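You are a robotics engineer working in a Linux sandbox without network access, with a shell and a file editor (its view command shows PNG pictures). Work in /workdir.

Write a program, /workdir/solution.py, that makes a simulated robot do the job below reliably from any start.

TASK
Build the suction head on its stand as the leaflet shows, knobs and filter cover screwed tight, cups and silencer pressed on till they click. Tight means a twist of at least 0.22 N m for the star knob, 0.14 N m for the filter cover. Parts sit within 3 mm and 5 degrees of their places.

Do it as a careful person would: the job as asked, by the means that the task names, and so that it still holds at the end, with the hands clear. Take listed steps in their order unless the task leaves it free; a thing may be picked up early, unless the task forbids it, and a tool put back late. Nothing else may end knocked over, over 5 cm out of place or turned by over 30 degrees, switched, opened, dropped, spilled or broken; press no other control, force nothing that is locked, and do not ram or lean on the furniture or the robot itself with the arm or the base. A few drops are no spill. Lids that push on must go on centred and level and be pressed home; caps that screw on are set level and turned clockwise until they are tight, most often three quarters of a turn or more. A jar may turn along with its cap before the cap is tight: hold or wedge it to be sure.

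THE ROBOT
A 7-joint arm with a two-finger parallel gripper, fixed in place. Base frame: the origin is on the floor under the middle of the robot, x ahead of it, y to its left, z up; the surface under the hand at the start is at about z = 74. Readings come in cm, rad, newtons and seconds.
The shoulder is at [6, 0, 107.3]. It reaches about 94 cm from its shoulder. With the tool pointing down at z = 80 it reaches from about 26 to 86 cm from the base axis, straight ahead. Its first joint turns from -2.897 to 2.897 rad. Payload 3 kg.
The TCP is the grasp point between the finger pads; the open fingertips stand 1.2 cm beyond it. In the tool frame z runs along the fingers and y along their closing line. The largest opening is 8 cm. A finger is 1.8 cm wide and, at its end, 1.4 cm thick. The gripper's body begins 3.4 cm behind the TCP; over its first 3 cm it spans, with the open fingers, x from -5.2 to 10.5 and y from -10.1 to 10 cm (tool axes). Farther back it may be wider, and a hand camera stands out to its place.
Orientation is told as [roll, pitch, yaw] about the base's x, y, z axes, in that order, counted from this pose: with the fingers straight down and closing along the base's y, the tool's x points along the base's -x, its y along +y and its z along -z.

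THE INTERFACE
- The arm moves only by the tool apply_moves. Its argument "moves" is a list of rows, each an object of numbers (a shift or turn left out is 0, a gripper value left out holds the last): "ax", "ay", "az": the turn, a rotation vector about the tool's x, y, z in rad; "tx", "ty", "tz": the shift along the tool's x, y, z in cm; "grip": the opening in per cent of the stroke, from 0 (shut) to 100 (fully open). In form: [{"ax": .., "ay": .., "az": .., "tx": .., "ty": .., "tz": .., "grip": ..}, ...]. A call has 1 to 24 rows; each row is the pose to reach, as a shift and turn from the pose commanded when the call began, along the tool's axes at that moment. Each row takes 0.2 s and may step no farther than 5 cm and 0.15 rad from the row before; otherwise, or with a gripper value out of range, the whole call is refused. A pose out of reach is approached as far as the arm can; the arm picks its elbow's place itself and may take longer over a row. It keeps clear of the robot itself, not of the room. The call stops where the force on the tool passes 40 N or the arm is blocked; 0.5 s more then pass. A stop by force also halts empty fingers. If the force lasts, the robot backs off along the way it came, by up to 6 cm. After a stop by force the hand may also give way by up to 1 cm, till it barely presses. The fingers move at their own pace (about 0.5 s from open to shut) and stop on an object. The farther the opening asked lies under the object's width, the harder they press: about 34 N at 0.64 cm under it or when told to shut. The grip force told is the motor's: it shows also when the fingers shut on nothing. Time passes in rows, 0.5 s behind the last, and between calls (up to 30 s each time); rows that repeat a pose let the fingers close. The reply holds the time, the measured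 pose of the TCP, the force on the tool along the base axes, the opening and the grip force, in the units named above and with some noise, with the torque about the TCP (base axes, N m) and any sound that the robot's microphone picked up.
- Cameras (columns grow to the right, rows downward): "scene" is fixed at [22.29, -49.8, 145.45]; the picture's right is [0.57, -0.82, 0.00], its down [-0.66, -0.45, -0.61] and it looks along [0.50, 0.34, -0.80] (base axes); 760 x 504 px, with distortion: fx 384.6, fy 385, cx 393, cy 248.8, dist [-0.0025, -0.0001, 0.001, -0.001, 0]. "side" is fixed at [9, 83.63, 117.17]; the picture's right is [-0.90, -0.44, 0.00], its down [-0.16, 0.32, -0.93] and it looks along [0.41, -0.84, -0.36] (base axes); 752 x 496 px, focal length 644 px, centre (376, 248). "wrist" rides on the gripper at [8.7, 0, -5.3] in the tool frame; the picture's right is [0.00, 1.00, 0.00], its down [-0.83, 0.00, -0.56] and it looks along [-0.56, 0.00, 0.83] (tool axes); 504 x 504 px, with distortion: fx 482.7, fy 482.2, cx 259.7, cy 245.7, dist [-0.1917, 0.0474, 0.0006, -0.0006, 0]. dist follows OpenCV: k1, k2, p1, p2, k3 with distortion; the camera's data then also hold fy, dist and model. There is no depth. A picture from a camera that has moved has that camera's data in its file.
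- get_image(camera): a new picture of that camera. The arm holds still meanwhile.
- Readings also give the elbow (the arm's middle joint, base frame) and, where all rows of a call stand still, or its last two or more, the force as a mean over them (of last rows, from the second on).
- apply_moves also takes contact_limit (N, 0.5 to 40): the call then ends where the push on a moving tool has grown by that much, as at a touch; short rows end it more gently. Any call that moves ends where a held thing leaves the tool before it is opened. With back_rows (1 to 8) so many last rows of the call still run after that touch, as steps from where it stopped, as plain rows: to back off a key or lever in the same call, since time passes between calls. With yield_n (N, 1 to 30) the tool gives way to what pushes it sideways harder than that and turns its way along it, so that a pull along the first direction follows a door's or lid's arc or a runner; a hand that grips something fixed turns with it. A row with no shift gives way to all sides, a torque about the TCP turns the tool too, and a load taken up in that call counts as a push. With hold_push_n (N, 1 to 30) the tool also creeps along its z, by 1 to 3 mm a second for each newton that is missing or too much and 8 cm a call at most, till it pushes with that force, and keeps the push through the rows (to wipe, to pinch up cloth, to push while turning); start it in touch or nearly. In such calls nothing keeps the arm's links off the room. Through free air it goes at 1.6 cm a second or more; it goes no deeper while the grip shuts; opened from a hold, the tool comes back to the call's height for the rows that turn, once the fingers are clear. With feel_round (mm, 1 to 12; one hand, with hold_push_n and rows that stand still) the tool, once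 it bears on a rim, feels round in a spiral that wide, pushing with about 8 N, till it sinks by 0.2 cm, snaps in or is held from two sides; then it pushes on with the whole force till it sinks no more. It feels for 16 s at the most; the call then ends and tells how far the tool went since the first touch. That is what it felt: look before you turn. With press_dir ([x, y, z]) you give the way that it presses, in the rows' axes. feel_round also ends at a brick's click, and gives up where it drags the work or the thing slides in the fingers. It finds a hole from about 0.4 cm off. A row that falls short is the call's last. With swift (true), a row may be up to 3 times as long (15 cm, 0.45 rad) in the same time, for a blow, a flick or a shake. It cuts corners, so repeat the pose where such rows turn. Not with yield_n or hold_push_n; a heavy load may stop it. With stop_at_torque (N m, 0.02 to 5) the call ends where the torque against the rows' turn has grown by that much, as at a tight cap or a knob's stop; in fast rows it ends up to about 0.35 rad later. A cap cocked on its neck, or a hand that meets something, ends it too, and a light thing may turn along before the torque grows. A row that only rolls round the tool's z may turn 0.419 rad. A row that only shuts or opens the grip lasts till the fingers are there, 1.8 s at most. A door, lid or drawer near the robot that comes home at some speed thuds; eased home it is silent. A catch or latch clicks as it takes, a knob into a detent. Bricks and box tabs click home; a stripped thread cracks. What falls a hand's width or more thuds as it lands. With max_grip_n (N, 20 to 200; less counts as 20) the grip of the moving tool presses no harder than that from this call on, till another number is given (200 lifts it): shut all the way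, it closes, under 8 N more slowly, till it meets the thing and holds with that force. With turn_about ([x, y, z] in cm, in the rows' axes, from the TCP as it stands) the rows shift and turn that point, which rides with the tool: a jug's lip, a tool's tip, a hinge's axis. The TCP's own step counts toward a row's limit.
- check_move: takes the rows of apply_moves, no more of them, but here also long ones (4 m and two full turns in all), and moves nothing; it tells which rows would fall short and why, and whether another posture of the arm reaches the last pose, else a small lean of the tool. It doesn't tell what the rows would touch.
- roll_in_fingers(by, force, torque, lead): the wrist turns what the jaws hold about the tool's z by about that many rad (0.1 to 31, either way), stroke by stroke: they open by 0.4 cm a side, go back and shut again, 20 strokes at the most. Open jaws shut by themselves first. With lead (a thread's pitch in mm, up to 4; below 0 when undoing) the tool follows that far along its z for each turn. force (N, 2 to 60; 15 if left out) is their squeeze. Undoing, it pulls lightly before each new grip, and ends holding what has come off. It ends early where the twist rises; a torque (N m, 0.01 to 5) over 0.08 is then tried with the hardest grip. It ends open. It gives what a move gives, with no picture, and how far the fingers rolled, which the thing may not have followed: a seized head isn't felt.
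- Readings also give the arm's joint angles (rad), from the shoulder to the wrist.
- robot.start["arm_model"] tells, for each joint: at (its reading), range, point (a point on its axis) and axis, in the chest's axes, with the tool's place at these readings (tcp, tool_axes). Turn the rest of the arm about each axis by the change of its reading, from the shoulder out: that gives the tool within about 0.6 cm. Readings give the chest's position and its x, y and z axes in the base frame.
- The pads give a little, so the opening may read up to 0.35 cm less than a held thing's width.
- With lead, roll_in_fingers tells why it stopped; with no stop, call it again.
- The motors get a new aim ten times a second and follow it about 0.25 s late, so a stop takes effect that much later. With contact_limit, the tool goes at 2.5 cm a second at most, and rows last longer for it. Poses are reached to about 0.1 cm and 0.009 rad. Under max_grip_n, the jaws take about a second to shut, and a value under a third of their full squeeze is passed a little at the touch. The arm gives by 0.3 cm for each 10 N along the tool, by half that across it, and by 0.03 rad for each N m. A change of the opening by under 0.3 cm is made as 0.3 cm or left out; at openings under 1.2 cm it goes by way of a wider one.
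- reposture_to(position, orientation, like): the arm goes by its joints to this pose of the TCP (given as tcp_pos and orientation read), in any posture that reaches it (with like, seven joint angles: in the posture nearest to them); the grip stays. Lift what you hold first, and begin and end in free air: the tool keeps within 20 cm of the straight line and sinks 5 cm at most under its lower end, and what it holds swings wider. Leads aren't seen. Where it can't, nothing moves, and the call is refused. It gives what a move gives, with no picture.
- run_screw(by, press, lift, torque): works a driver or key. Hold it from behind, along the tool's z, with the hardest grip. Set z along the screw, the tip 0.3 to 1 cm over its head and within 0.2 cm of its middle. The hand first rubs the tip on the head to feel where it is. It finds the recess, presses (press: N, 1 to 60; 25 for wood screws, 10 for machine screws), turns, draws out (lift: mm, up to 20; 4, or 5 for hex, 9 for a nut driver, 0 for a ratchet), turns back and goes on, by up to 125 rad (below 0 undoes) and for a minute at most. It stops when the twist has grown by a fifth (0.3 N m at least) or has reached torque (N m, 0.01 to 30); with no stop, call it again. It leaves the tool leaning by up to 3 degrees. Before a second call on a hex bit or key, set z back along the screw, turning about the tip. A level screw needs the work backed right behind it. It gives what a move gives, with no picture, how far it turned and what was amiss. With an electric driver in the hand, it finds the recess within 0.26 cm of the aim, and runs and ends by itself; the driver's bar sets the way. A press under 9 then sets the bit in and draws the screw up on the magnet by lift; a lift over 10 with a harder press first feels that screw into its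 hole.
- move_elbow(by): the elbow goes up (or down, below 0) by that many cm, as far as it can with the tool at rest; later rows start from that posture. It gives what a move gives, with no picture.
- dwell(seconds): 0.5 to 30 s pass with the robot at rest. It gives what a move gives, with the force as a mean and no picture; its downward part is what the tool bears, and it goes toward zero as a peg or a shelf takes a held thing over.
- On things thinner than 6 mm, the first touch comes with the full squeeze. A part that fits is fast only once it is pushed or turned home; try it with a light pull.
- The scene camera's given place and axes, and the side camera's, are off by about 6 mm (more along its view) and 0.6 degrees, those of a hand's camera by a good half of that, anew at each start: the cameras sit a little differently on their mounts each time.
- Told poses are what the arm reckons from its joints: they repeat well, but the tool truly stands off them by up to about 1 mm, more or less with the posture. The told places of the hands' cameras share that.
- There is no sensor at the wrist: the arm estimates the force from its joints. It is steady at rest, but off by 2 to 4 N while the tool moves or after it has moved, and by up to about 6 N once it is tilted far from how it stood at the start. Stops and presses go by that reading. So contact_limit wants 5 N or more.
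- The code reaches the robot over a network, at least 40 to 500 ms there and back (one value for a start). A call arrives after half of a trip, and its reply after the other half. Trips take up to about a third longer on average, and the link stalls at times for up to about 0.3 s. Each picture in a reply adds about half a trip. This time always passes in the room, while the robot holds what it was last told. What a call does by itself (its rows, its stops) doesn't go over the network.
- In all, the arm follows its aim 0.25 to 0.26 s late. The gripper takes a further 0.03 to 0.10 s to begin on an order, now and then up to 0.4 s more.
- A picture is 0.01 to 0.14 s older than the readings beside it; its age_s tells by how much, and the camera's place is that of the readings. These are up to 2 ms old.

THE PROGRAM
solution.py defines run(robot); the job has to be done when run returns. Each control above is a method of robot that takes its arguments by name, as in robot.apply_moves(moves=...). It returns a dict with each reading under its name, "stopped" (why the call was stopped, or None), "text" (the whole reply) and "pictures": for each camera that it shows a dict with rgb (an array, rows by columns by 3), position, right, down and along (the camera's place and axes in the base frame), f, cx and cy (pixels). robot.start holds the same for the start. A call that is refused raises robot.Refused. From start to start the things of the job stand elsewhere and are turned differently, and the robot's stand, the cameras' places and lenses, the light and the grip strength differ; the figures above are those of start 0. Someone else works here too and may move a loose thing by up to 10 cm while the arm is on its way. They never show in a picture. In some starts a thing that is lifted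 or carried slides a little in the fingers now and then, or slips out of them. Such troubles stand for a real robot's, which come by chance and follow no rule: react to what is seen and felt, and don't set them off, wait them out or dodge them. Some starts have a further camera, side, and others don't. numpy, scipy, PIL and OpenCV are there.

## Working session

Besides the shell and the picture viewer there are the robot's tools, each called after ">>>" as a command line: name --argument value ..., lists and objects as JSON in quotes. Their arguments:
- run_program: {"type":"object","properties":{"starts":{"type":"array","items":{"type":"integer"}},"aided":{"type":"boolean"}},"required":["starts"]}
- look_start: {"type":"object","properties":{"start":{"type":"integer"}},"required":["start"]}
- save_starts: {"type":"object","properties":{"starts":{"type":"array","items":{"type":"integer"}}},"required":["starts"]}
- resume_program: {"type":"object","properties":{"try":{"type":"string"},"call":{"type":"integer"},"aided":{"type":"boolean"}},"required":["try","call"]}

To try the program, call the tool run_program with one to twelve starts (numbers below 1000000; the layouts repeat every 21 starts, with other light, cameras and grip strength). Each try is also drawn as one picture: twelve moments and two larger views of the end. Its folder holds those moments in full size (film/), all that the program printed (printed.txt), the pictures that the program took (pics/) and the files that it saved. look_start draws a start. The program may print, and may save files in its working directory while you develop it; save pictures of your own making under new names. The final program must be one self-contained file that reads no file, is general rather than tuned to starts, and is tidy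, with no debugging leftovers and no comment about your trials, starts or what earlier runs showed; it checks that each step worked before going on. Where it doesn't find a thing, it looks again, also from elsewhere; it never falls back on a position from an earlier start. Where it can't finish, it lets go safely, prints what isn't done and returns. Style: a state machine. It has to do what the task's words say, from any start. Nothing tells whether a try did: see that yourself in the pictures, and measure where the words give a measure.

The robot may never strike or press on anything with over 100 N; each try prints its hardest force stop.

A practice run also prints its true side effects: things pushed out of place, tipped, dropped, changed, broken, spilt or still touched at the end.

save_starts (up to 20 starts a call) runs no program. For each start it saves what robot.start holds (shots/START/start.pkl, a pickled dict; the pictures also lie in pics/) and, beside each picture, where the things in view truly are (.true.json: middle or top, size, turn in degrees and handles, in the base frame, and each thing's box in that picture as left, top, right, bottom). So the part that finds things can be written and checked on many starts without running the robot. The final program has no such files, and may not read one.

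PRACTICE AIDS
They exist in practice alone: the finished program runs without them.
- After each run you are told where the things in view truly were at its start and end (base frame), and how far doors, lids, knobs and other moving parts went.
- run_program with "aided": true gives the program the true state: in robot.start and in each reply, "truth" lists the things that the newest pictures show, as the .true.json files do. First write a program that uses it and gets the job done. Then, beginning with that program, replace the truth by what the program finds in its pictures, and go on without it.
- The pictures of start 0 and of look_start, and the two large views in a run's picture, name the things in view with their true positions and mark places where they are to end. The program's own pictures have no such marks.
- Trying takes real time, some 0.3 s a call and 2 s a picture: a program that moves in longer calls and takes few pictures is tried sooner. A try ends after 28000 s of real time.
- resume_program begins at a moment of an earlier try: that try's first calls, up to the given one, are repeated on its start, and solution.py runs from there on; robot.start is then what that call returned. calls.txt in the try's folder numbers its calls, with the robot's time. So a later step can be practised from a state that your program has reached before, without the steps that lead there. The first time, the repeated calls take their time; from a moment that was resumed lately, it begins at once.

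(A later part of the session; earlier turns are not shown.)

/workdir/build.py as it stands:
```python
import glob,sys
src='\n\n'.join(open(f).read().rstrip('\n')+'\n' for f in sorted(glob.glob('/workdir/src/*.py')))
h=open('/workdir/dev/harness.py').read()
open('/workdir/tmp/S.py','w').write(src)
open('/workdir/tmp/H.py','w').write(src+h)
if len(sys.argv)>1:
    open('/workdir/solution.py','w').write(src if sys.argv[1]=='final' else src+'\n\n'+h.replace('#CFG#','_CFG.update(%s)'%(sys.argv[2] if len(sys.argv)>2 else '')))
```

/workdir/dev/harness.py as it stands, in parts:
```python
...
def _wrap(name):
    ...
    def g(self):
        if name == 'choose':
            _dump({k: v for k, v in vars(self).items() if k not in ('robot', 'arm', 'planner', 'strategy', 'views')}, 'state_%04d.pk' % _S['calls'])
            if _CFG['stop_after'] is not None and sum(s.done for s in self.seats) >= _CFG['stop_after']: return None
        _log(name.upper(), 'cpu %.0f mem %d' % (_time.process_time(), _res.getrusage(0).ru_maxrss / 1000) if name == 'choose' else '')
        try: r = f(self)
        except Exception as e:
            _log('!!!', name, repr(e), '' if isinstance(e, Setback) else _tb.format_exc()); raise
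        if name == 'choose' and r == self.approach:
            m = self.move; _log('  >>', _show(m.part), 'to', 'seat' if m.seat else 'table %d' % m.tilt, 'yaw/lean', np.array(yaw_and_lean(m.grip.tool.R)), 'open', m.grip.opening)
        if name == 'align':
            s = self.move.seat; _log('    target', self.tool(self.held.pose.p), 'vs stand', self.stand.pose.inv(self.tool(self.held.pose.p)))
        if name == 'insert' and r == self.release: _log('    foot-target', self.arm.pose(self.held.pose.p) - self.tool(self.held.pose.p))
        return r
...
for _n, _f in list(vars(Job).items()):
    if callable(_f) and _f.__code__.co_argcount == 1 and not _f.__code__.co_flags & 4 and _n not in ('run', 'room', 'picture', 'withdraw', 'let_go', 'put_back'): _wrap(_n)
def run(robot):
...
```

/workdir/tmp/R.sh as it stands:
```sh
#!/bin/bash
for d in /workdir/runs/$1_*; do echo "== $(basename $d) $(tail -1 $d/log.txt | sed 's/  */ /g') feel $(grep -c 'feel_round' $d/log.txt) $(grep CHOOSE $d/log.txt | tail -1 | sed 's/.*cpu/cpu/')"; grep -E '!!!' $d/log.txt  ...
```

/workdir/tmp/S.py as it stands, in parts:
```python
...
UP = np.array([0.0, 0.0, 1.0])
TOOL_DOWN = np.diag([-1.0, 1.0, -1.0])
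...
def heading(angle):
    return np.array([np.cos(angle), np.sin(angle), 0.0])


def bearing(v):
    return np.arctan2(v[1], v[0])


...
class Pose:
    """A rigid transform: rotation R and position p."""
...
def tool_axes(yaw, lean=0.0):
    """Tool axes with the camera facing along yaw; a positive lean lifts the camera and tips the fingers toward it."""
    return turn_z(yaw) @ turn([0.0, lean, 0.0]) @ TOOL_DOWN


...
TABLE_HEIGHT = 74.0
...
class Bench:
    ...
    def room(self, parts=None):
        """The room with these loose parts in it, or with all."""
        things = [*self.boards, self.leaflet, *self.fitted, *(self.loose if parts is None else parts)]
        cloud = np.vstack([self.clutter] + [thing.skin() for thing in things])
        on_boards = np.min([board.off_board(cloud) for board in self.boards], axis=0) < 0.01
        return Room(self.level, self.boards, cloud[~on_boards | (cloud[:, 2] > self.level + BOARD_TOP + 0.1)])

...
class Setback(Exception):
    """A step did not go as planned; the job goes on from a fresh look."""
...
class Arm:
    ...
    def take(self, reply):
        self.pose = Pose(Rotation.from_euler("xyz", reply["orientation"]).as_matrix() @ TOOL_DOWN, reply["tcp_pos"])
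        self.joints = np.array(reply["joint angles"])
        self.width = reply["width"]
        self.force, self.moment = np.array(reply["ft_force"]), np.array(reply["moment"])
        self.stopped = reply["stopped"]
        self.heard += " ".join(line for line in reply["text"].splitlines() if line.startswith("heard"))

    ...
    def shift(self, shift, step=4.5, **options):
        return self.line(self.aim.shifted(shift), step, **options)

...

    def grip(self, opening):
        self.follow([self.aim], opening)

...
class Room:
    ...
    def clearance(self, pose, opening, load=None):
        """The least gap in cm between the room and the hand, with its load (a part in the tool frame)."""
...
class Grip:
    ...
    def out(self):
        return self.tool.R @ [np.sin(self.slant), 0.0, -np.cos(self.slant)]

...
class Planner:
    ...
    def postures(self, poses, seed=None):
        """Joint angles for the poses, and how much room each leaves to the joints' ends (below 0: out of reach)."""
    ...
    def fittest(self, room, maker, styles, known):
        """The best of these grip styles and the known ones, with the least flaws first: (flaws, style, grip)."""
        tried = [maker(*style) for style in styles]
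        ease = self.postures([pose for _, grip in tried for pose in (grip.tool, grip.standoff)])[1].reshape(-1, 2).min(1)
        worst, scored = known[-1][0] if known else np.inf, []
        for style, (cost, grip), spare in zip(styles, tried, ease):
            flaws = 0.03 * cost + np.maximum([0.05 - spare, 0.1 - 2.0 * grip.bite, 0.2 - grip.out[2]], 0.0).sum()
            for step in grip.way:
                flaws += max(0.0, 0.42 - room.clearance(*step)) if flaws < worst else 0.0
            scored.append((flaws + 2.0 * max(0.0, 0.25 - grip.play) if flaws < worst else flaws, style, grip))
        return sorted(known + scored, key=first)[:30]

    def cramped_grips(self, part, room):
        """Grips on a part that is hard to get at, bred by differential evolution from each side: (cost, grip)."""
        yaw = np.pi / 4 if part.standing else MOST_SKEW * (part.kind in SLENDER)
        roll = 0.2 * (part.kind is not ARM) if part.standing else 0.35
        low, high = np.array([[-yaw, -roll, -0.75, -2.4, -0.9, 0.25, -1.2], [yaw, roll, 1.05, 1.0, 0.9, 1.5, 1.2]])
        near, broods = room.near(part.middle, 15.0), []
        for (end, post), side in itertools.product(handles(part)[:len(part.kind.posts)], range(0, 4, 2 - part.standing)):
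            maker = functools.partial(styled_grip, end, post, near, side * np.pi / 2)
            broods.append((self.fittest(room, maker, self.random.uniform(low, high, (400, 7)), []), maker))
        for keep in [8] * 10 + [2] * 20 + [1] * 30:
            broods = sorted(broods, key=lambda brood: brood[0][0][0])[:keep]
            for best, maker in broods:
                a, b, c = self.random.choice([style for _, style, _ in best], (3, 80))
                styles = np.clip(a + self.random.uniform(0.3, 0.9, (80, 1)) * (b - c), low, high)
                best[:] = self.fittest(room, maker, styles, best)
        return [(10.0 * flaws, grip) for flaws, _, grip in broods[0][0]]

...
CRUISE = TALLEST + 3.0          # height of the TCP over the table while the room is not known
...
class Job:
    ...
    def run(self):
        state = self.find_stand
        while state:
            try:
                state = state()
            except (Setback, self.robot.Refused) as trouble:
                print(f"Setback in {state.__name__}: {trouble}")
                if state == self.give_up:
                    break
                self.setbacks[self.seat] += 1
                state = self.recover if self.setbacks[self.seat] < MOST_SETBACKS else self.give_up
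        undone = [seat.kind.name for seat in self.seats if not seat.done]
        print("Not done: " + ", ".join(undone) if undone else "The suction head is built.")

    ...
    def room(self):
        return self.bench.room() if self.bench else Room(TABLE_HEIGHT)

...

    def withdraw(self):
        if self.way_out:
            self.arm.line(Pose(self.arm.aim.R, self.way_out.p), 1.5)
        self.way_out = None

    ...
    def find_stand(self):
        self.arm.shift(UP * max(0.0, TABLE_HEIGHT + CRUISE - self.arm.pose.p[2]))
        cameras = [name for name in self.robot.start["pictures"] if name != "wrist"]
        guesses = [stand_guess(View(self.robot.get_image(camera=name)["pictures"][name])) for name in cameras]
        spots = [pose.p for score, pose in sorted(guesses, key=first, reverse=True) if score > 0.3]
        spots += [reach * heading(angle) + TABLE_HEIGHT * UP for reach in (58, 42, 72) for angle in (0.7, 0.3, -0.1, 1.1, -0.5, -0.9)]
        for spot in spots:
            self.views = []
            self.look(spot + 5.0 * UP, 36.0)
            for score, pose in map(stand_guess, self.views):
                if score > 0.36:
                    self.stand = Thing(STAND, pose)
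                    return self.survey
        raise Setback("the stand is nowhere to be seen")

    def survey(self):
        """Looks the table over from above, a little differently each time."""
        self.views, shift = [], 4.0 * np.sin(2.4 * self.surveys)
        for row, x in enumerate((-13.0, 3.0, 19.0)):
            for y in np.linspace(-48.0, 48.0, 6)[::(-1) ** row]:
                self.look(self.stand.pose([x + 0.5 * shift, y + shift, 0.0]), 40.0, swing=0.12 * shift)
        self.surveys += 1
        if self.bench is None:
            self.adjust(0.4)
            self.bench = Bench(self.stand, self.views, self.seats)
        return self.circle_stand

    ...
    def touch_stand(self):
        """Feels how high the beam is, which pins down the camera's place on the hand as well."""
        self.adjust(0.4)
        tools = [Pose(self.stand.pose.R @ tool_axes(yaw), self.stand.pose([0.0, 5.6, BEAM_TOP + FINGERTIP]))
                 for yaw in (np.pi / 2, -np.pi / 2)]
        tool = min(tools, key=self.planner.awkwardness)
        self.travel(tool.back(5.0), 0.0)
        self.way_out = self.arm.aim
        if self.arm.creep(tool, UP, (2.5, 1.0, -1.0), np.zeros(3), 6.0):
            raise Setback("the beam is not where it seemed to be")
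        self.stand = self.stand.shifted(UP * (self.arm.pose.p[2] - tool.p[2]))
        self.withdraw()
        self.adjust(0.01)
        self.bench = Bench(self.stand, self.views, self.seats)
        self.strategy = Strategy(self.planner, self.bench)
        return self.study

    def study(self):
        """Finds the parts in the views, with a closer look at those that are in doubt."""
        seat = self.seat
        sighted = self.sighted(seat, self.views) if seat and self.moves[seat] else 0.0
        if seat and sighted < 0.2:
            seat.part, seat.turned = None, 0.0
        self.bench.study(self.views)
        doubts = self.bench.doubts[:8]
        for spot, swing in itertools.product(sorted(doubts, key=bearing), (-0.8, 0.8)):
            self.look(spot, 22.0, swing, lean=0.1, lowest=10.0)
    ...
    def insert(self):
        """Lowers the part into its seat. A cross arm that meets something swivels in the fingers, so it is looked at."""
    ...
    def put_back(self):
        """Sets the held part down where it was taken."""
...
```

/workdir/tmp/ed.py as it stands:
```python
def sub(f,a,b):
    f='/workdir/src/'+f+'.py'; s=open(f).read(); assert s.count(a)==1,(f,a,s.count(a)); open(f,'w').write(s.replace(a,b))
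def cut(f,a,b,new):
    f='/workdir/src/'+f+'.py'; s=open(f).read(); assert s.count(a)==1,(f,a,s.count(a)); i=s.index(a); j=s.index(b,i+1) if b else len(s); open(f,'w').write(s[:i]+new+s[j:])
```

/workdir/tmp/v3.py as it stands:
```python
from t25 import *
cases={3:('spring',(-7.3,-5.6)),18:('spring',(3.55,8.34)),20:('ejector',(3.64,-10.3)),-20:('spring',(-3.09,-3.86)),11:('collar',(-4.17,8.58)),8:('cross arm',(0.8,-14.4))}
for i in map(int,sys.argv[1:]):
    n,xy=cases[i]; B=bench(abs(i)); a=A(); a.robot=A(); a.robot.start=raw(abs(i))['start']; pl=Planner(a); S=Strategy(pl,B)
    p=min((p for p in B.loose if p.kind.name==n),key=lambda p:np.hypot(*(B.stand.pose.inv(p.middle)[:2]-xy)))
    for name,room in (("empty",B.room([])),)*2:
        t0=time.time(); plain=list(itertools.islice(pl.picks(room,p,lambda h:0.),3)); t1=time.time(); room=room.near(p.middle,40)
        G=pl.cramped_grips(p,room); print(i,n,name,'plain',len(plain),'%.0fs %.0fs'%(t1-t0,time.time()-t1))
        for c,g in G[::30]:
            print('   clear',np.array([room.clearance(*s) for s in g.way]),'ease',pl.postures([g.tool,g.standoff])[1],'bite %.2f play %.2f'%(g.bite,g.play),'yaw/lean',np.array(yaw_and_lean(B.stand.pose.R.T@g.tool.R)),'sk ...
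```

```bash
cd /workdir; python3 - <<'E'
import sys; sys.path.insert(0,'tmp')
from ed import *
cut('f_plan','            flaws = 0.03 * cost','        return sorted(known','''            lacks = np.maximum([0.3 - 7.0 * spare, 0.5 - 10.0 * grip.bite, 2.0 - 10.0 * grip.out[2]], 0.0)
            flaws = 0.05 * cost + lacks @ lacks
            for step in grip.way:
                flaws += max(0.0, 1.0 - 2.3 * room.clearance(*step)) ** 2 if flaws < worst else 0.0
            flaws += max(0.0, 2.0 - 7.0 * grip.play) ** 2 if flaws < worst else 0.0
            scored.append((flaws, style, grip))
''')
E
python3 build.py; cd tmp; (python3 v3.py 11 3 > a.txt 2>&1 &  python3 v3.py -20 18 > b.txt 2>&1; wait); cat a.txt b.txt | sed 's/np.float64//g' | cut -c1-200
```

```text
11 collar empty plain 0 0s 20s
   clear [0.18 0.17 1.06 1.72 2.11] ease [0.49 0.3 ] bite 0.01 play 1.50 yaw/lean [2.4  0.87] skew 0.03 roll 0.03 slant -0.43 open 5.2 q [ 1.35  0.58 -0.53  2.39 -2.22  0.51 -0.05]
11 collar empty plain 0 0s 21s
   clear [0.06 0.06 0.62 1.08 3.  ] ease [0.51 0.3 ] bite -0.02 play 1.53 yaw/lean [2.33 0.87] skew 0.00 roll 0.00 slant 0.01 open 5.2 q [ 1.4   0.61 -0.57  2.38 -2.15  0.48 -0.02]
3 spring empty plain 3 0s 12s
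   clear [0.45 0.47 2.29 3.   3.  ] ease [0.11 0.18] bite 0.16 play 0.58 yaw/lean [ 0.   -0.37] skew 0.15 roll -0.03 slant 0.14 open 2.9 q [ 0.89  0.56 -0.11  2.53 -0.08 -0.32  0.09]
3 spring empty plain 3 0s 13s
   clear [0.45 0.45 2.34 3.   3.  ] ease [0.05 0.17] bite 0.20 play 0.72 yaw/lean [ 0.15 -0.41] skew 0.01 roll 0.00 slant -0.07 open 2.9 q [ 0.5   0.59  0.27  2.54  0.17 -0.38 -0.4 ]
-20 spring empty plain 0 1s 25s
   clear [0.39 0.42 0.79 2.11 3.  ] ease [0.04 0.04] bite 0.05 play 0.42 yaw/lean [ 0.1 -0.3] skew -0.19 roll -0.19 slant 0.13 open 2.7 q [ 0.33  0.46 -0.51  2.77 -0.27 -0.38  0.04]
-20 spring empty plain 0 1s 24s
   clear [0.39 0.39 0.89 2.3  3.  ] ease [0.03 0.17] bite 0.05 play 0.46 yaw/lean [-3.04  0.31] skew 0.20 roll 0.20 slant -0.19 open 2.8 q [ 0.38  0.47 -0.56  2.77 -0.3  -0.39 -3.06]
18 spring empty plain 0 0s 21s
   clear [0.33 0.33 0.53 1.05 2.49] ease [0.49 0.38] bite 0.04 play 0.41 yaw/lean [0.76 0.88] skew -0.63 roll -0.00 slant 0.11 open 4.5 q [ 0.91  1.09 -0.15  1.25 -0.43  1.51 -0.57]
18 spring empty plain 0 0s 22s
   clear [-0.18 -0.18  0.57  1.23  3.  ] ease [0.61 0.56] bite 0.03 play 0.23 yaw/lean [0.87 0.79] skew -0.54 roll -0.05 slant -0.16 open 3.4 q [ 0.93  0.97 -0.18  1.46 -0.47  1.29 -0.58]
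```

```bash
cd /workdir; python3 - <<'E'
import sys; sys.path.insert(0,'tmp')
from ed import *
sub('f_plan','''                styles = np.clip(a + self.random.uniform(0.3, 0.9, (80, 1)) * (b - c), low, high)
''','''                styles = np.clip(self.random.normal(a + self.random.uniform(0.4, 1.2, (80, 1)) * (b - c), 0.004 * (high - low)), low, high)
''')
sub('f_plan','key=first)[:30]','key=first)[:40]')
sub('f_plan','[8] * 10 + [2] * 20 + [1] * 30','[8] * 12 + [2] * 12 + [1] * 50')
E
python3 build.py; cd tmp; sed -i 's/G\[::30\]/G[:1]/; s/B.room(\[\])),)\*2/B.room([])),)*4/' v3.py; (python3 v3.py 11 > a.txt 2>&1 &  python3 v3.py 18 > b.txt 2>&1; wait); cat a.txt b.txt | sed 's/np.float64//g' | cut -c1-200
```

```text
11 collar empty plain 0 0s 16s
   clear [0.24 0.18 1.29 2.25 3.  ] ease [0.47 0.29] bite 0.02 play 0.42 yaw/lean [2.4  0.89] skew 0.01 roll 0.01 slant -0.30 open 3.0 q [ 1.33  0.58 -0.51  2.4  -2.24  0.54 -0.03]
11 collar empty plain 0 0s 16s
   clear [0.23 0.2  1.07 1.73 2.25] ease [0.48 0.3 ] bite 0.01 play 0.42 yaw/lean [2.4  0.89] skew 0.02 roll 0.02 slant -0.41 open 3.0 q [ 1.34  0.58 -0.51  2.4  -2.23  0.54 -0.03]
11 collar empty plain 0 0s 17s
   clear [0.27 0.2  0.94 1.64 3.  ] ease [0.47 0.28] bite 0.00 play 0.42 yaw/lean [2.41 0.89] skew 0.02 roll 0.02 slant -0.02 open 3.0 q [ 1.33  0.57 -0.5   2.4  -2.25  0.54 -0.03]
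11 collar empty plain 0 0s 18s
   clear [0.27 0.2  1.13 1.87 2.45] ease [0.47 0.29] bite 0.00 play 0.42 yaw/lean [2.4  0.89] skew 0.02 roll 0.02 slant -0.38 open 3.0 q [ 1.33  0.58 -0.5   2.4  -2.24  0.54 -0.03]
18 spring empty plain 0 0s 14s
   clear [0.34 0.34 0.49 1.   2.57] ease [0.49 0.39] bite 0.04 play 0.42 yaw/lean [0.76 0.88] skew -0.63 roll -0.00 slant 0.13 open 4.5 q [ 0.91  1.09 -0.15  1.25 -0.43  1.51 -0.58]
18 spring empty plain 0 0s 14s
   clear [0.34 0.34 0.46 0.93 2.74] ease [0.49 0.4 ] bite 0.05 play 0.41 yaw/lean [0.76 0.88] skew -0.63 roll -0.00 slant 0.15 open 4.5 q [ 0.91  1.09 -0.15  1.25 -0.43  1.51 -0.57]
18 spring empty plain 0 0s 14s
   clear [0.34 0.34 0.78 1.43 1.72] ease [0.49 0.32] bite 0.05 play 0.42 yaw/lean [0.76 0.88] skew -0.63 roll -0.00 slant -0.02 open 4.5 q [ 0.91  1.09 -0.15  1.25 -0.43  1.51 -0.57]
18 spring empty plain 0 0s 14s
   clear [0.34 0.34 1.13 1.79 0.72] ease [0.49 0.22] bite 0.05 play 0.42 yaw/lean [0.76 0.88] skew -0.63 roll -0.00 slant -0.19 open 4.5 q [ 0.91  1.09 -0.15  1.25 -0.43  1.51 -0.57]
```

```bash
cd /workdir; python3 - <<'E'
import sys; sys.path.insert(0,'tmp')
from ed import *
sub('g_job','''        self.withdraw()
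        if self.loaded:
            self.put_back()
        self.held = None
        return self.survey if self.stand else self.find_stand
''','''        self.withdraw()
        self.unwind()
        if self.loaded:
            self.put_back()
        self.held = None
        return self.survey if self.stand else self.find_stand

    def unwind(self):
        """Rises and takes an easy posture, if the arm has come into another one."""
        if np.abs(self.planner.postures([self.arm.pose])[0] - self.arm.joints).max() > 1.2:
            self.rise()
            yaw = bearing(self.arm.pose.p)
            home = Pose(tool_axes(yaw), 50.0 * heading(yaw) + (TABLE_HEIGHT + CRUISE + 10.0) * UP)
            self.arm.reposture(home, self.planner.postures([home])[0][0])
''')
sub('g_job','''        self.arm.shift(UP * max(0.0, TABLE_HEIGHT + CRUISE - self.arm.pose.p[2]))
''','''        self.rise()
''')
sub('g_job','''    def withdraw(self):''','''    def rise(self):
        self.arm.shift(UP * max(0.0, TABLE_HEIGHT + CRUISE - self.arm.pose.p[2]))

    def withdraw(self):''')
sub('g_job','''        self.surveys += 1
''','''        self.surveys += 1
        if len(self.views) < 6:
            raise Setback("the table can't be looked over")
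''')
sub('g_job','except (Setback, self.robot.Refused) as trouble:','except Exception as trouble:')
sub('e_arm','''    def grip(self, opening):''','''    def reposture(self, pose, joints):
        orientation = Rotation.from_matrix(pose.R @ TOOL_DOWN).as_euler("xyz")
        self.take(self.robot.reposture_to(position=pose.p.tolist(), orientation=orientation.tolist(), like=joints.tolist()))
        self.aim = self.pose

    def grip(self, opening):''')
E
sed -i "s/'let_go', 'put_back')/'let_go', 'put_back', 'rise', 'unwind')/; s/'open', m.grip.opening)/'open', m.grip.opening, 'slant %.2f skew %.2f' % (m.grip.slant, m.grip.part.pose.axis @ m.grip.tool.R[:, 1]), 'at', self.stand.pose.inv(m.part.middle))/" dev/harness.py; python3 build.py dev "most=4"
```

```text
(no output)
```

>>> run_program --starts '[3,8,11,18,20,4]' --aided true

```text
start 3: the program ran to its end; ended at 1010 s after 469 calls; force stops 0; side effects: none; picture: runs/019_start3/film.png
truly, at the start (base frame, cm): cross arm middle [52.3, 31.4, 77.1], turned -57.0 degrees; plunger spring middle [41.2, 57.8, 75.3], turned -118.0 degrees; brass collar middle [24.4, 45.4, 74.5], turned 89.0 degrees; plunger spring middle [41.3, 34.7, 74.7], turned -38.0 degrees; brass collar middle [1.4, 67.7, 74.5], turned -117.0 degrees; cross arm middle [62.5, 29.8, 77.1], turned -30.0 degrees; plunger spring middle [30.0, 67.3, 76.3], turned -149.0 degrees; brass collar middle [17.0, 46.3, 74.5], turned 35.0 degrees; plunger spring middle [28.6, 35.4, 75.3], turned 76.0 degrees; brass collar middle [14.0, 52.8, 74.5], turned -65.0 degrees; filter element middle [53.0, 6.2, 75.5], turned 20.0 degrees; vacuum ejector middle [72.6, 29.6, 76.1], turned 22.0 degrees; star knob middle [42.5,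 20.0, 75.2], turned -8.0 degrees; bellows cup middle [21.2, 57.0, 76.3], turned -146.0 degrees; bellows cup middle [50.0, 56.5, 75.3], turned 26.0 degrees; star knob middle [50.9, 16.8, 75.2], turned 16.0 degrees
truly, at the end (base frame, cm): cross arm middle [67.1, -0.6, 77.5], turned -115.0 degrees; plunger spring middle [34.6, 35.9, 75.3], turned -140.0 degrees; brass collar middle [24.4, 45.4, 74.5], turned 89.0 degrees; plunger spring middle [36.7, 29.3, 75.3], turned 156.0 degrees; brass collar middle [1.4, 67.7, 74.5], turned -117.0 degrees; cross arm middle [62.5, 29.8, 77.1], turned -30.0 degrees; plunger spring middle [30.0, 67.3, 76.3], turned -149.0 degrees; brass collar middle [17.0, 46.3, 74.5], turned 35.0 degrees; plunger spring middle [28.6, 35.4, 75.3], turned 76.0 degrees; brass collar middle [14.0, 52.8, 74.5], turned -65.0 degrees; filter element middle [40.6, 45.7, 83.3], turned 83.0 degrees; vacuum ejector middle [44.9, 41.3, 83.1], turned -83.0 degrees; star knob middle [42.5, 20.0, 75.2], turned -8.0 degrees; bellows cup middle [21.2, 57.0, 76.3], turned -146.0 degrees; bellows cup middle [50.0, 56.5, 75.3], turned 26.0 degrees; star knob middle [50.9, 16.8, 75.2], turned 16.0 degrees
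Setback in park: the cross arm did not stay as it was set down
Setback in grasp: the fingers met something on the way to the cross arm
Setback in grasp: the fingers did not get the cross arm right
Setback in grasp: the fingers met something on the way to the cross arm
Setback in grasp: the fingers met something on the way to the cross arm
Not done: silencer, cross arm, cross arm, star knob, star knob, spring, spring, spring, spring, collar, collar, collar, collar, cup, cup, cup, cup

start 8: the program ran to its end; ended at 1787 s after 883 calls; force stops 0; side effects: none; picture: runs/019_start8/film.png
truly, at the start (base frame, cm): cross arm middle [60.2, 34.1, 77.1], turned -72.0 degrees; plunger spring middle [57.2, 56.3, 75.3], turned -146.0 degrees; brass collar middle [14.8, 51.6, 74.5], turned 80.0 degrees; plunger spring middle [45.4, 57.2, 75.3], turned 126.0 degrees; brass collar middle [23.6, 48.7, 75.1], turned -98.0 degrees; cross arm middle [37.0, 31.1, 77.1], turned 56.0 degrees; plunger spring middle [36.6, 82.9, 75.3], turned -78.0 degrees; brass collar middle [24.0, 41.7, 74.5], turned -49.0 degrees; plunger spring middle [45.4, 34.9, 75.3], turned -60.0 degrees; brass collar middle [28.0, 56.6, 75.5], turned 127.0 degrees; filter element middle [46.3, 23.1, 75.5], turned 81.0 degrees; vacuum ejector middle [50.4, 26.3, 76.1], turned -132.0 degrees; star knob middle [79.4, 30.8, 75.2], turned 127.0 degrees; bellows cup middle [13.4, 75.1, 75.3], turned -176.0 degrees; bellows cup middle [35.7, 48.9, 75.3], turned 67.0 degrees; star knob middle [59.5, 18.7, 75.2], turned 17.0 degrees
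truly, at the end (base frame, cm): cross arm middle [42.8, 50.6, 84.1], turned -45.0 degrees; plunger spring middle [38.1, 46.1, 83.9], turned 109.0 degrees; brass collar middle [47.4, 55.2, 85.7], turned 50.0 degrees; plunger spring middle [60.9, 41.8, 83.9], turned 72.0 degrees; brass collar middle [60.9, 41.7, 85.7], turned -118.0 degrees; cross arm middle [56.2, 37.2, 84.1], turned 135.0 degrees; plunger spring middle [47.4, 55.1, 83.9], turned 129.0 degrees; brass collar middle [51.6, 32.6, 85.7], turned -73.0 degrees; plunger spring middle [51.6, 32.6, 83.9], turned -63.0 degrees; brass collar middle [38.2, 46.0, 85.7], turned 158.0 degrees; filter element middle [47.7, 45.7, 83.3], turned 141.0 degrees; vacuum ejector middle [52.0, 41.4, 83.1], turned -117.0 degrees; star knob middle [42.8, 50.6, 83.4], turned 113.0 degrees; bellows cup middle [38.2, 46.0, 87.6], turned 153.0 degrees; bellows cup middle [51.6, 32.6, 87.6], turned 68.0 degrees; star knob middle [56.2, 37.1, 83.4], turned -11.0 degrees
Setback in carry: the cross arm has slipped out
The suction head is built.

start 11: the program ran to its end; ended at 2039 s after 1054 calls; force stops 1, the hardest at 40 N; side effects: none; picture: runs/019_start11/film.png
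truly, at the start (base frame, cm): cross arm middle [84.4, 13.1, 77.1], turned -140.0 degrees; plunger spring middle [34.3, 30.9, 75.3], turned -49.0 degrees; brass collar middle [44.0, 29.2, 74.5], turned 150.0 degrees; plunger spring middle [38.6, 50.0, 76.3], turned -119.0 degrees; brass collar middle [18.8, 46.5, 75.5], turned 52.0 degrees; cross arm middle [68.2, 5.4, 77.1], turned -39.0 degrees; plunger spring middle [35.0, 25.1, 75.3], turned -177.0 degrees; brass collar middle [64.1, 30.2, 74.5], turned 169.0 degrees; plunger spring middle [59.9, 26.4, 76.3], turned 146.0 degrees; brass collar middle [60.3, 34.5, 74.5], turned 70.0 degrees; filter element middle [88.2, -5.1, 75.5], turned -10.0 degrees; vacuum ejector middle [50.4, 12.8, 76.1], turned -96.0 degrees; star knob middle [78.0, -17.1, 75.2], turned 107.0 degrees; bellows cup middle [32.3, 62.4, 76.3], turned 138.0 degrees; bellows cup middle [26.6, 44.9, 76.3], turned 9.0 degrees; star knob middle [74.0, 21.9, 75.2], turned -122.0 degrees
truly, at the end (base frame, cm): cross arm middle [46.3, 32.9, 84.1], turned 135.0 degrees; plunger spring middle [51.0, 37.6, 83.9], turned 13.0 degrees; brass collar middle [64.4, 24.0, 85.7], turned -116.0 degrees; plunger spring middle [41.7, 28.4, 83.9], turned -166.0 degrees; brass collar middle [41.7, 28.3, 85.7], turned 10.0 degrees; cross arm middle [59.7, 19.4, 84.1], turned -46.0 degrees; plunger spring middle [64.3, 23.9, 83.9], turned 115.0 degrees; brass collar middle [55.1, 14.9, 85.7], turned 138.0 degrees; plunger spring middle [55.1, 14.9, 83.9], turned 125.0 degrees; brass collar middle [51.0, 37.5, 85.7], turned -35.0 degrees; filter element middle [51.3, 28.0, 83.3], turned -18.0 degrees; vacuum ejector middle [55.5, 23.7, 83.1], turned -80.0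 degrees; star knob middle [46.3, 32.9, 83.4], turned 110.0 degrees; bellows cup middle [64.4, 23.9, 87.6], turned 91.0 degrees; bellows cup middle [55.0, 14.9, 87.6], turned -21.0 degrees; star knob middle [59.8, 19.4, 83.4], turned 170.0 degrees
Setback in carry: the filter element has slipped out
Setback in grasp: the cross arm has slipped out
The suction head is built.

start 18: the program ran to its end; ended at 1917 s after 876 calls; force stops 0; side effects: none; picture: runs/019_start18/film.png
truly, at the start (base frame, cm): cross arm middle [76.0, 12.9, 77.1], turned 146.0 degrees; plunger spring middle [24.7, 45.7, 76.3], turned -59.0 degrees; brass collar middle [27.4, 32.6, 74.5], turned -96.0 degrees; plunger spring middle [56.7, 34.6, 74.7], turned 39.0 degrees; brass collar middle [49.0, 15.1, 74.5], turned 48.0 degrees; cross arm middle [79.1, -16.2, 77.1], turned 63.0 degrees; plunger spring middle [59.4, 47.8, 75.3], turned 28.0 degrees; brass collar middle [32.0, 44.5, 75.5], turned 145.0 degrees; plunger spring middle [20.4, 47.3, 75.3], turned -91.0 degrees; brass collar middle [41.3, 68.3, 74.5], turned 4.0 degrees; filter element middle [87.8, 2.9, 76.5], turned -9.0 degrees; vacuum ejector middle [51.8, 9.6, 76.1], turned 136.0 degrees; star knob middle [65.4, 15.2, 75.2], turned 173.0 degrees; bellows cup middle [33.4, 63.2, 75.3], turned -55.0 degrees; bellows cup middle [46.4, 22.6, 75.3], turned -75.0 degrees; star knob middle [91.0, -8.5, 75.2], turned 138.0 degrees
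truly, at the end (base frame, cm): cross arm middle [66.8, 19.4, 84.1], turned 135.0 degrees; plunger spring middle [71.5, 23.9, 83.9], turned -139.0 degrees; brass collar middle [27.4, 32.6, 74.5], turned -96.0 degrees; plunger spring middle [56.2, 34.0, 74.7], turned 45.0 degrees; brass collar middle [49.0, 15.1, 74.5], turned 48.0 degrees; cross arm middle [53.3, 32.9, 84.1], turned -45.0 degrees; plunger spring middle [62.1, 14.8, 83.9], turned -30.0 degrees; brass collar middle [32.0, 44.5, 75.5], turned 145.0 degrees; plunger spring middle [48.8, 28.3, 83.9], turned -132.0 degrees; brass collar middle [41.3, 68.3, 74.5], turned 4.0 degrees; filter element middle [58.3, 28.0, 83.3], turned 5.0 degrees; vacuum ejector middle [62.6, 23.7, 83.1], turned 136.0 degrees; star knob middle [66.8, 19.4, 83.4], turned -142.0 degrees; bellows cup middle [33.4, 63.2, 75.3], turned -55.0 degrees; bellows cup middle [46.4, 22.6, 75.3], turned -75.0 degrees; star knob middle [53.4, 32.9, 83.4], turned -141.0 degrees
Setback in grasp: the fingers did not get the spring right
Setback in release: the filter element is not in its place
Setback in choose: no spring is in sight and within reach
Setback in choose: no spring is in sight and within reach
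Setback in choose: no spring is in sight and within reach
Setback in choose: no spring is in sight and within reach
Not done: spring, collar, collar, collar, collar, cup, cup, cup, cup

start 20: the program ran to its end; ended at 1973 s after 942 calls; force stops 0; side effects: none; picture: runs/019_start20/film.png
truly, at the start (base frame, cm): cross arm middle [54.5, -19.2, 77.1], turned 85.0 degrees; plunger spring middle [40.6, -6.9, 75.3], turned 63.0 degrees; brass collar middle [35.6, 25.9, 75.0], turned 83.0 degrees; plunger spring middle [47.9, -7.9, 76.3], turned 71.0 degrees; brass collar middle [65.6, 12.6, 74.5], turned 173.0 degrees; cross arm middle [68.3, -34.3, 77.1], turned 156.0 degrees; plunger spring middle [63.5, 13.2, 74.7], turned -178.0 degrees; brass collar middle [56.2, 16.7, 75.5], turned -92.0 degrees; plunger spring middle [66.3, 27.7, 75.3], turned 171.0 degrees; brass collar middle [65.4, -0.8, 74.5], turned 53.0 degrees; filter element middle [48.9, -31.6, 75.5], turned 145.0 degrees; vacuum ejector middle [54.7, -14.2, 75.1], turned 1.0 degrees; star knob middle [33.6, -51.6, 75.2], turned -138.0 degrees; bellows cup middle [45.9, 6.9, 75.3], turned -173.0 degrees; bellows cup middle [39.8, 36.8, 75.5], turned 20.0 degrees; star knob middle [45.1, -56.5, 75.2], turned 176.0 degrees
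truly, at the end (base frame, cm): cross arm middle [51.1, 5.6, 84.1], turned 90.0 degrees; plunger spring middle [44.6, 5.5, 83.9], turned 132.0 degrees; brass collar middle [57.6, 5.5, 85.7], turned 77.0 degrees; plunger spring middle [44.5, -13.4, 83.9], turned -89.0 degrees; brass collar middle [57.5, -13.5, 85.7], turned 157.0 degrees; cross arm middle [51.0, -13.5, 84.1], turned -91.0 degrees; plunger spring middle [57.6, 5.6, 83.9], turned -128.0 degrees; brass collar middle [44.6, 5.6, 85.7], turned -122.0 degrees; plunger spring middle [57.5, -13.5, 83.9], turned 127.0 degrees; brass collar middle [44.5, -13.4, 85.7], turned 39.0 degrees; filter element middle [51.0, -1.5, 83.3], turned -157.0 degrees; vacuum ejector middle [51.0, -7.5, 83.1], turned -109.0 degrees; star knob middle [51.0, -13.5, 83.4], turned -162.0 degrees; bellows cup middle [44.6, 5.5, 87.6], turned -138.0 degrees; bellows cup middle [44.5, -13.4, 87.6], turned -54.0 degrees; star knob middle [51.0, 5.5, 83.4], turned -158.0 degrees
Setback in approach: the arm fell short (None)
The suction head is built.

start 4: the program ran to its end; ended at 1561 s after 812 calls; force stops 0; side effects: none; picture: runs/019_start4/film.png
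truly, at the start (base frame, cm): cross arm middle [59.4, 31.2, 77.1], turned -45.0 degrees; plunger spring middle [22.4, 76.4, 75.3], turned 150.0 degrees; brass collar middle [16.8, 74.3, 74.5], turned -24.0 degrees; plunger spring middle [11.6, 48.2, 75.3], turned -141.0 degrees; brass collar middle [59.3, 48.4, 74.5], turned 118.0 degrees; cross arm middle [58.3, 19.4, 77.1], turned 139.0 degrees; plunger spring middle [37.9, 52.3, 75.3], turned 174.0 degrees; brass collar middle [13.5, 60.7, 75.5], turned -16.0 degrees; plunger spring middle [33.3, 35.7, 75.3], turned 67.0 degrees; brass collar middle [17.5, 54.7, 75.5], turned -129.0 degrees; filter element middle [65.3, 44.0, 75.5], turned -100.0 degrees; vacuum ejector middle [69.1, 26.9, 75.1], turned -138.0 degrees; star knob middle [41.4, 17.8, 75.2], turned -64.0 degrees; bellows cup middle [26.2, 38.5, 75.3], turned 84.0 degrees; bellows cup middle [16.3, 43.9, 75.3], turned -58.0 degrees; star knob middle [39.1, 29.8, 75.2], turned -66.0 degrees
truly, at the end (base frame, cm): cross arm middle [52.7, 33.7, 84.1], turned -45.0 degrees; plunger spring middle [34.6, 42.5, 83.9], turned 119.0 degrees; brass collar middle [43.9, 51.6, 85.7], turned -40.0 degrees; plunger spring middle [57.3, 38.2, 83.9], turned 157.0 degrees; brass collar middle [48.1, 29.1, 85.7], turned 102.0 degrees; cross arm middle [39.2, 47.0, 84.1], turned 134.0 degrees; plunger spring middle [43.9, 51.6, 83.9], turned 9.0 degrees; brass collar middle [34.6, 42.5, 85.7], turned -34.0 degrees; plunger spring middle [48.1, 29.0, 83.9], turned 63.0 degrees; brass collar middle [57.4, 38.3, 85.7], turned -168.0 degrees; filter element middle [44.1, 42.1, 83.3], turned -100.0 degrees; vacuum ejector middle [48.4, 37.9, 83.1], turned 34.0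 degrees; star knob middle [39.2, 47.0, 83.4], turned -62.0 degrees; bellows cup middle [48.1, 29.1, 87.6], turned 69.0 degrees; bellows cup middle [57.3, 38.3, 87.6], turned -103.0 degrees; star knob middle [52.7, 33.6, 83.4], turned -109.0 degrees
The suction head is built.
```

```bash
cd /workdir; tmp/R.sh 019; grep -E ">>|!!!|relocated.*cross|study" runs/019_start3/log.txt | sed 's/  */ /g' | cut -c1-200
```

```text
== 019_start11 1054 2038.5 END 20 setbacks 2 turned [np.float64(19.1), np.float64(38.8), np.float64(38.9)] feel 6 cpu 391 mem 600
 135 355.2 !!! carry Setback('the filter element has slipped out') 
 376 804.6 !!! grasp Setback('the cross arm has slipped out') 
== 019_start18  876 1916.2 END 11 setbacks 6 turned [np.float64(19.4), np.float64(39.2), np.float64(38.8)] feel 2 cpu 455 mem 641
 102 275.2 !!! grasp Setback('the fingers did not get the spring right') 
 208 508.9 !!! release Setback('the filter element is not in its place') 
 719 1584.7 !!! choose Setback('no spring is in sight and within reach') 
 774 1705.8 !!! choose Setback('no spring is in sight and within reach') 
 825 1799.0 !!! choose Setback('no spring is in sight and within reach') 
 876 1916.2 !!! choose Setback('no spring is in sight and within reach') 
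== 019_start20  942 1973.0 END 20 setbacks 1 turned [np.float64(19.2), np.float64(38.6), np.float64(38.4)] feel 5 cpu 190 mem 593
 564 1243.0 !!! approach Setback('the arm fell short (None)') 
== 019_start3  469 1010.4 END 3 setbacks 5 turned [np.float64(19.3), 0.0, 0.0] feel 0 cpu 283 mem 661
 99 228.7 !!! park Setback('the cross arm did not stay as it was set down') 
 282 601.9 !!! grasp Setback('the fingers met something on the way to the cross arm') 
 346 744.0 !!! grasp Setback('the fingers did not get the cross arm right') 
 407 879.0 !!! grasp Setback('the fingers met something on the way to the cross arm') 
 468 1009.3 !!! grasp Setback('the fingers met something on the way to the cross arm') 
== 019_start4  812 1561.1 END 20 setbacks 0 turned [np.float64(19.4), np.float64(38.6), np.float64(38.9)] feel 7 cpu 94 mem 529
== 019_start8  883 1786.6 END 20 setbacks 1 turned [np.float64(19.1), np.float64(38.5), np.float64(38.6)] feel 8 cpu 147 mem 602
 286 620.6 !!! carry Setback('the cross arm has slipped out') 
 56 88.1 study 23 views 21s trays 2 doubts 3 20 of 20 silencer [59.98 11.45 75.96] t90; spring [41.17 34.71 74.79] t90
 69 142.6 study 29 views 16s trays 2 doubts 2 20 of 20 silencer [60. 11.45 75.96] t90; spring [41.25 34.76 74.79] t90
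 69 142.6 >> spring [41.09 57.95 75.36] t0 to table 0 yaw/lean [1.34 0.3 ] open 2.9 slant 0.00 skew -0.00 at [ 9.07 10.8 1.3 ]
 84 193.1 >> cross arm [52.33 31.44 77.15] t0 to table 0 yaw/lean [0.48 0. ] open 2.4 slant 0.00 skew 0.00 at [ -1.78 -15.86 3.09]
 86 203.4 relocated 0.72 cross arm [52.22 31.44 77.15] t0 moved [-0.11 -0. 0. ] true-est [ 0.08 -0.04 -0.05] tilt 0
 99 228.7 relocated 0.36 cross arm [68.08 0.46 77.13] t0 moved [-0.06 -0.17 -0. ] true-est [-0.58 -1.06 0.37] tilt 23
 99 228.7 !!! park Setback('the cross arm did not stay as it was set down') 
 145 288.3 study 23 views 15s trays 2 doubts 3 20 of 20 silencer [59.96 11.46 75.96] t90; spring [41.17 34.71 74.79] t90
 158 332.0 study 29 views 34s trays 2 doubts 3 20 of 20 silencer [59.96 11.46 75.96] t90; spring [41.25 34.76 74.79] t90
 158 332.0 >> spring [41.25 34.76 74.79] t90 to table 0 yaw/lean [ 0.94 -0.42] open 2.9 slant 0.00 skew 0.00 at [-7.25 -5.67 0.73]
 174 393.7 >> ejector [72.53 29.77 76.15] t0 to seat yaw/lean [2.57 0. ] open 3.6 slant 0.00 skew 0.00 at [ 11.28 -31.37 2.09]
 193 432.7 >> filter element [52.95 6.26 75.56] t0 to seat yaw/lean [0.04 0. ] open 3.4 slant 0.00 skew 0.00 at [-19.19 -34.07 1.5 ]
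 212 465.0 >> filter cover [74.38 6.55 76.19] t0 to seat yaw/lean [0.5 0. ] open 5.3 slant 0.00 skew -0.00 at [ -3.88 -49.05 2.13]
 276 586.7 >> cross arm [67.76 0.35 77.13] t0 to table 0 yaw/lean [-0.06 0. ] open 2.4 slant 0.00 skew 0.00 at [-12.94 -48.73 3.08]
 279 596.6 relocated 0.55 cross arm [67.84 0.3 77.14] t0 moved [ 0.08 -0.06 0. ] true-est [-0.34 -0.9 0.36] tilt 23
 282 601.9 !!! grasp Setback('the fingers met something on the way to the cross arm') 
 329 664.1 study 23 views 15s trays 2 doubts 2 17 of 17 silencer [59.99 11.44 75.96] t90
 338 699.9 study 27 views 25s trays 2 doubts 2 17 of 17 silencer [59.96 11.44 75.96] t90
 338 699.9 >> cross arm [67.8 0.37 77.14] t0 to table 0 yaw/lean [ 0.32 -0.15] open 2.4 slant 0.00 skew 0.00 at [-12.89 -48.76 3.08]
 340 732.8 relocated 0.43 cross arm [68.42 0.36 77.14] t0 moved [ 0.62 -0. 0. ] true-est [-0.92 -0.96 0.36] tilt 23
 346 744.0 !!! grasp Setback('the fingers did not get the cross arm right') 
 393 803.5 study 23 views 15s trays 2 doubts 2 17 of 17 silencer [59.96 11.45 75.96] t90
 402 840.2 study 27 views 30s trays 2 doubts 2 17 of 17 silencer [59.99 11.45 75.96] t90
 402 840.2 >> cross arm [67.59 0.35 77.14] t0 to table 0 yaw/lean [-0.26 0. ] open 2.4 slant 0.00 skew 0.00 at [-13.06 -48.62 3.08]
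 404 873.9 relocated 0.56 cross arm [67.5 0.24 77.14] t0 moved [-0.1 -0.11 0. ] true-est [-0.4 -0.84 0.36] tilt 22
 407 879.0 !!! grasp Setback('the fingers met something on the way to the cross arm') 
 454 937.9 study 23 views 13s trays 2 doubts 2 17 of 17 silencer [59.95 11.47 75.96] t90
 463 972.2 study 27 views 22s trays 2 doubts 2 17 of 17 silencer [59.94 11.46 75.96] t90
 463 972.2 >> cross arm [67.58 0.29 77.14] t0 to table 0 yaw/lean [-0.21 0. ] open 2.4 slant 0.00 skew 0.00 at [-13.11 -48.66 3.08]
 465 1004.6 relocated 0.57 cross arm [68.06 0.01 77.14] t0 moved [ 0.47 -0.28 0. ] true-est [-0.96 -0.61 0.36] tilt 22
 468 1009.3 !!! grasp Setback('the fingers met something on the way to the cross arm') 
```

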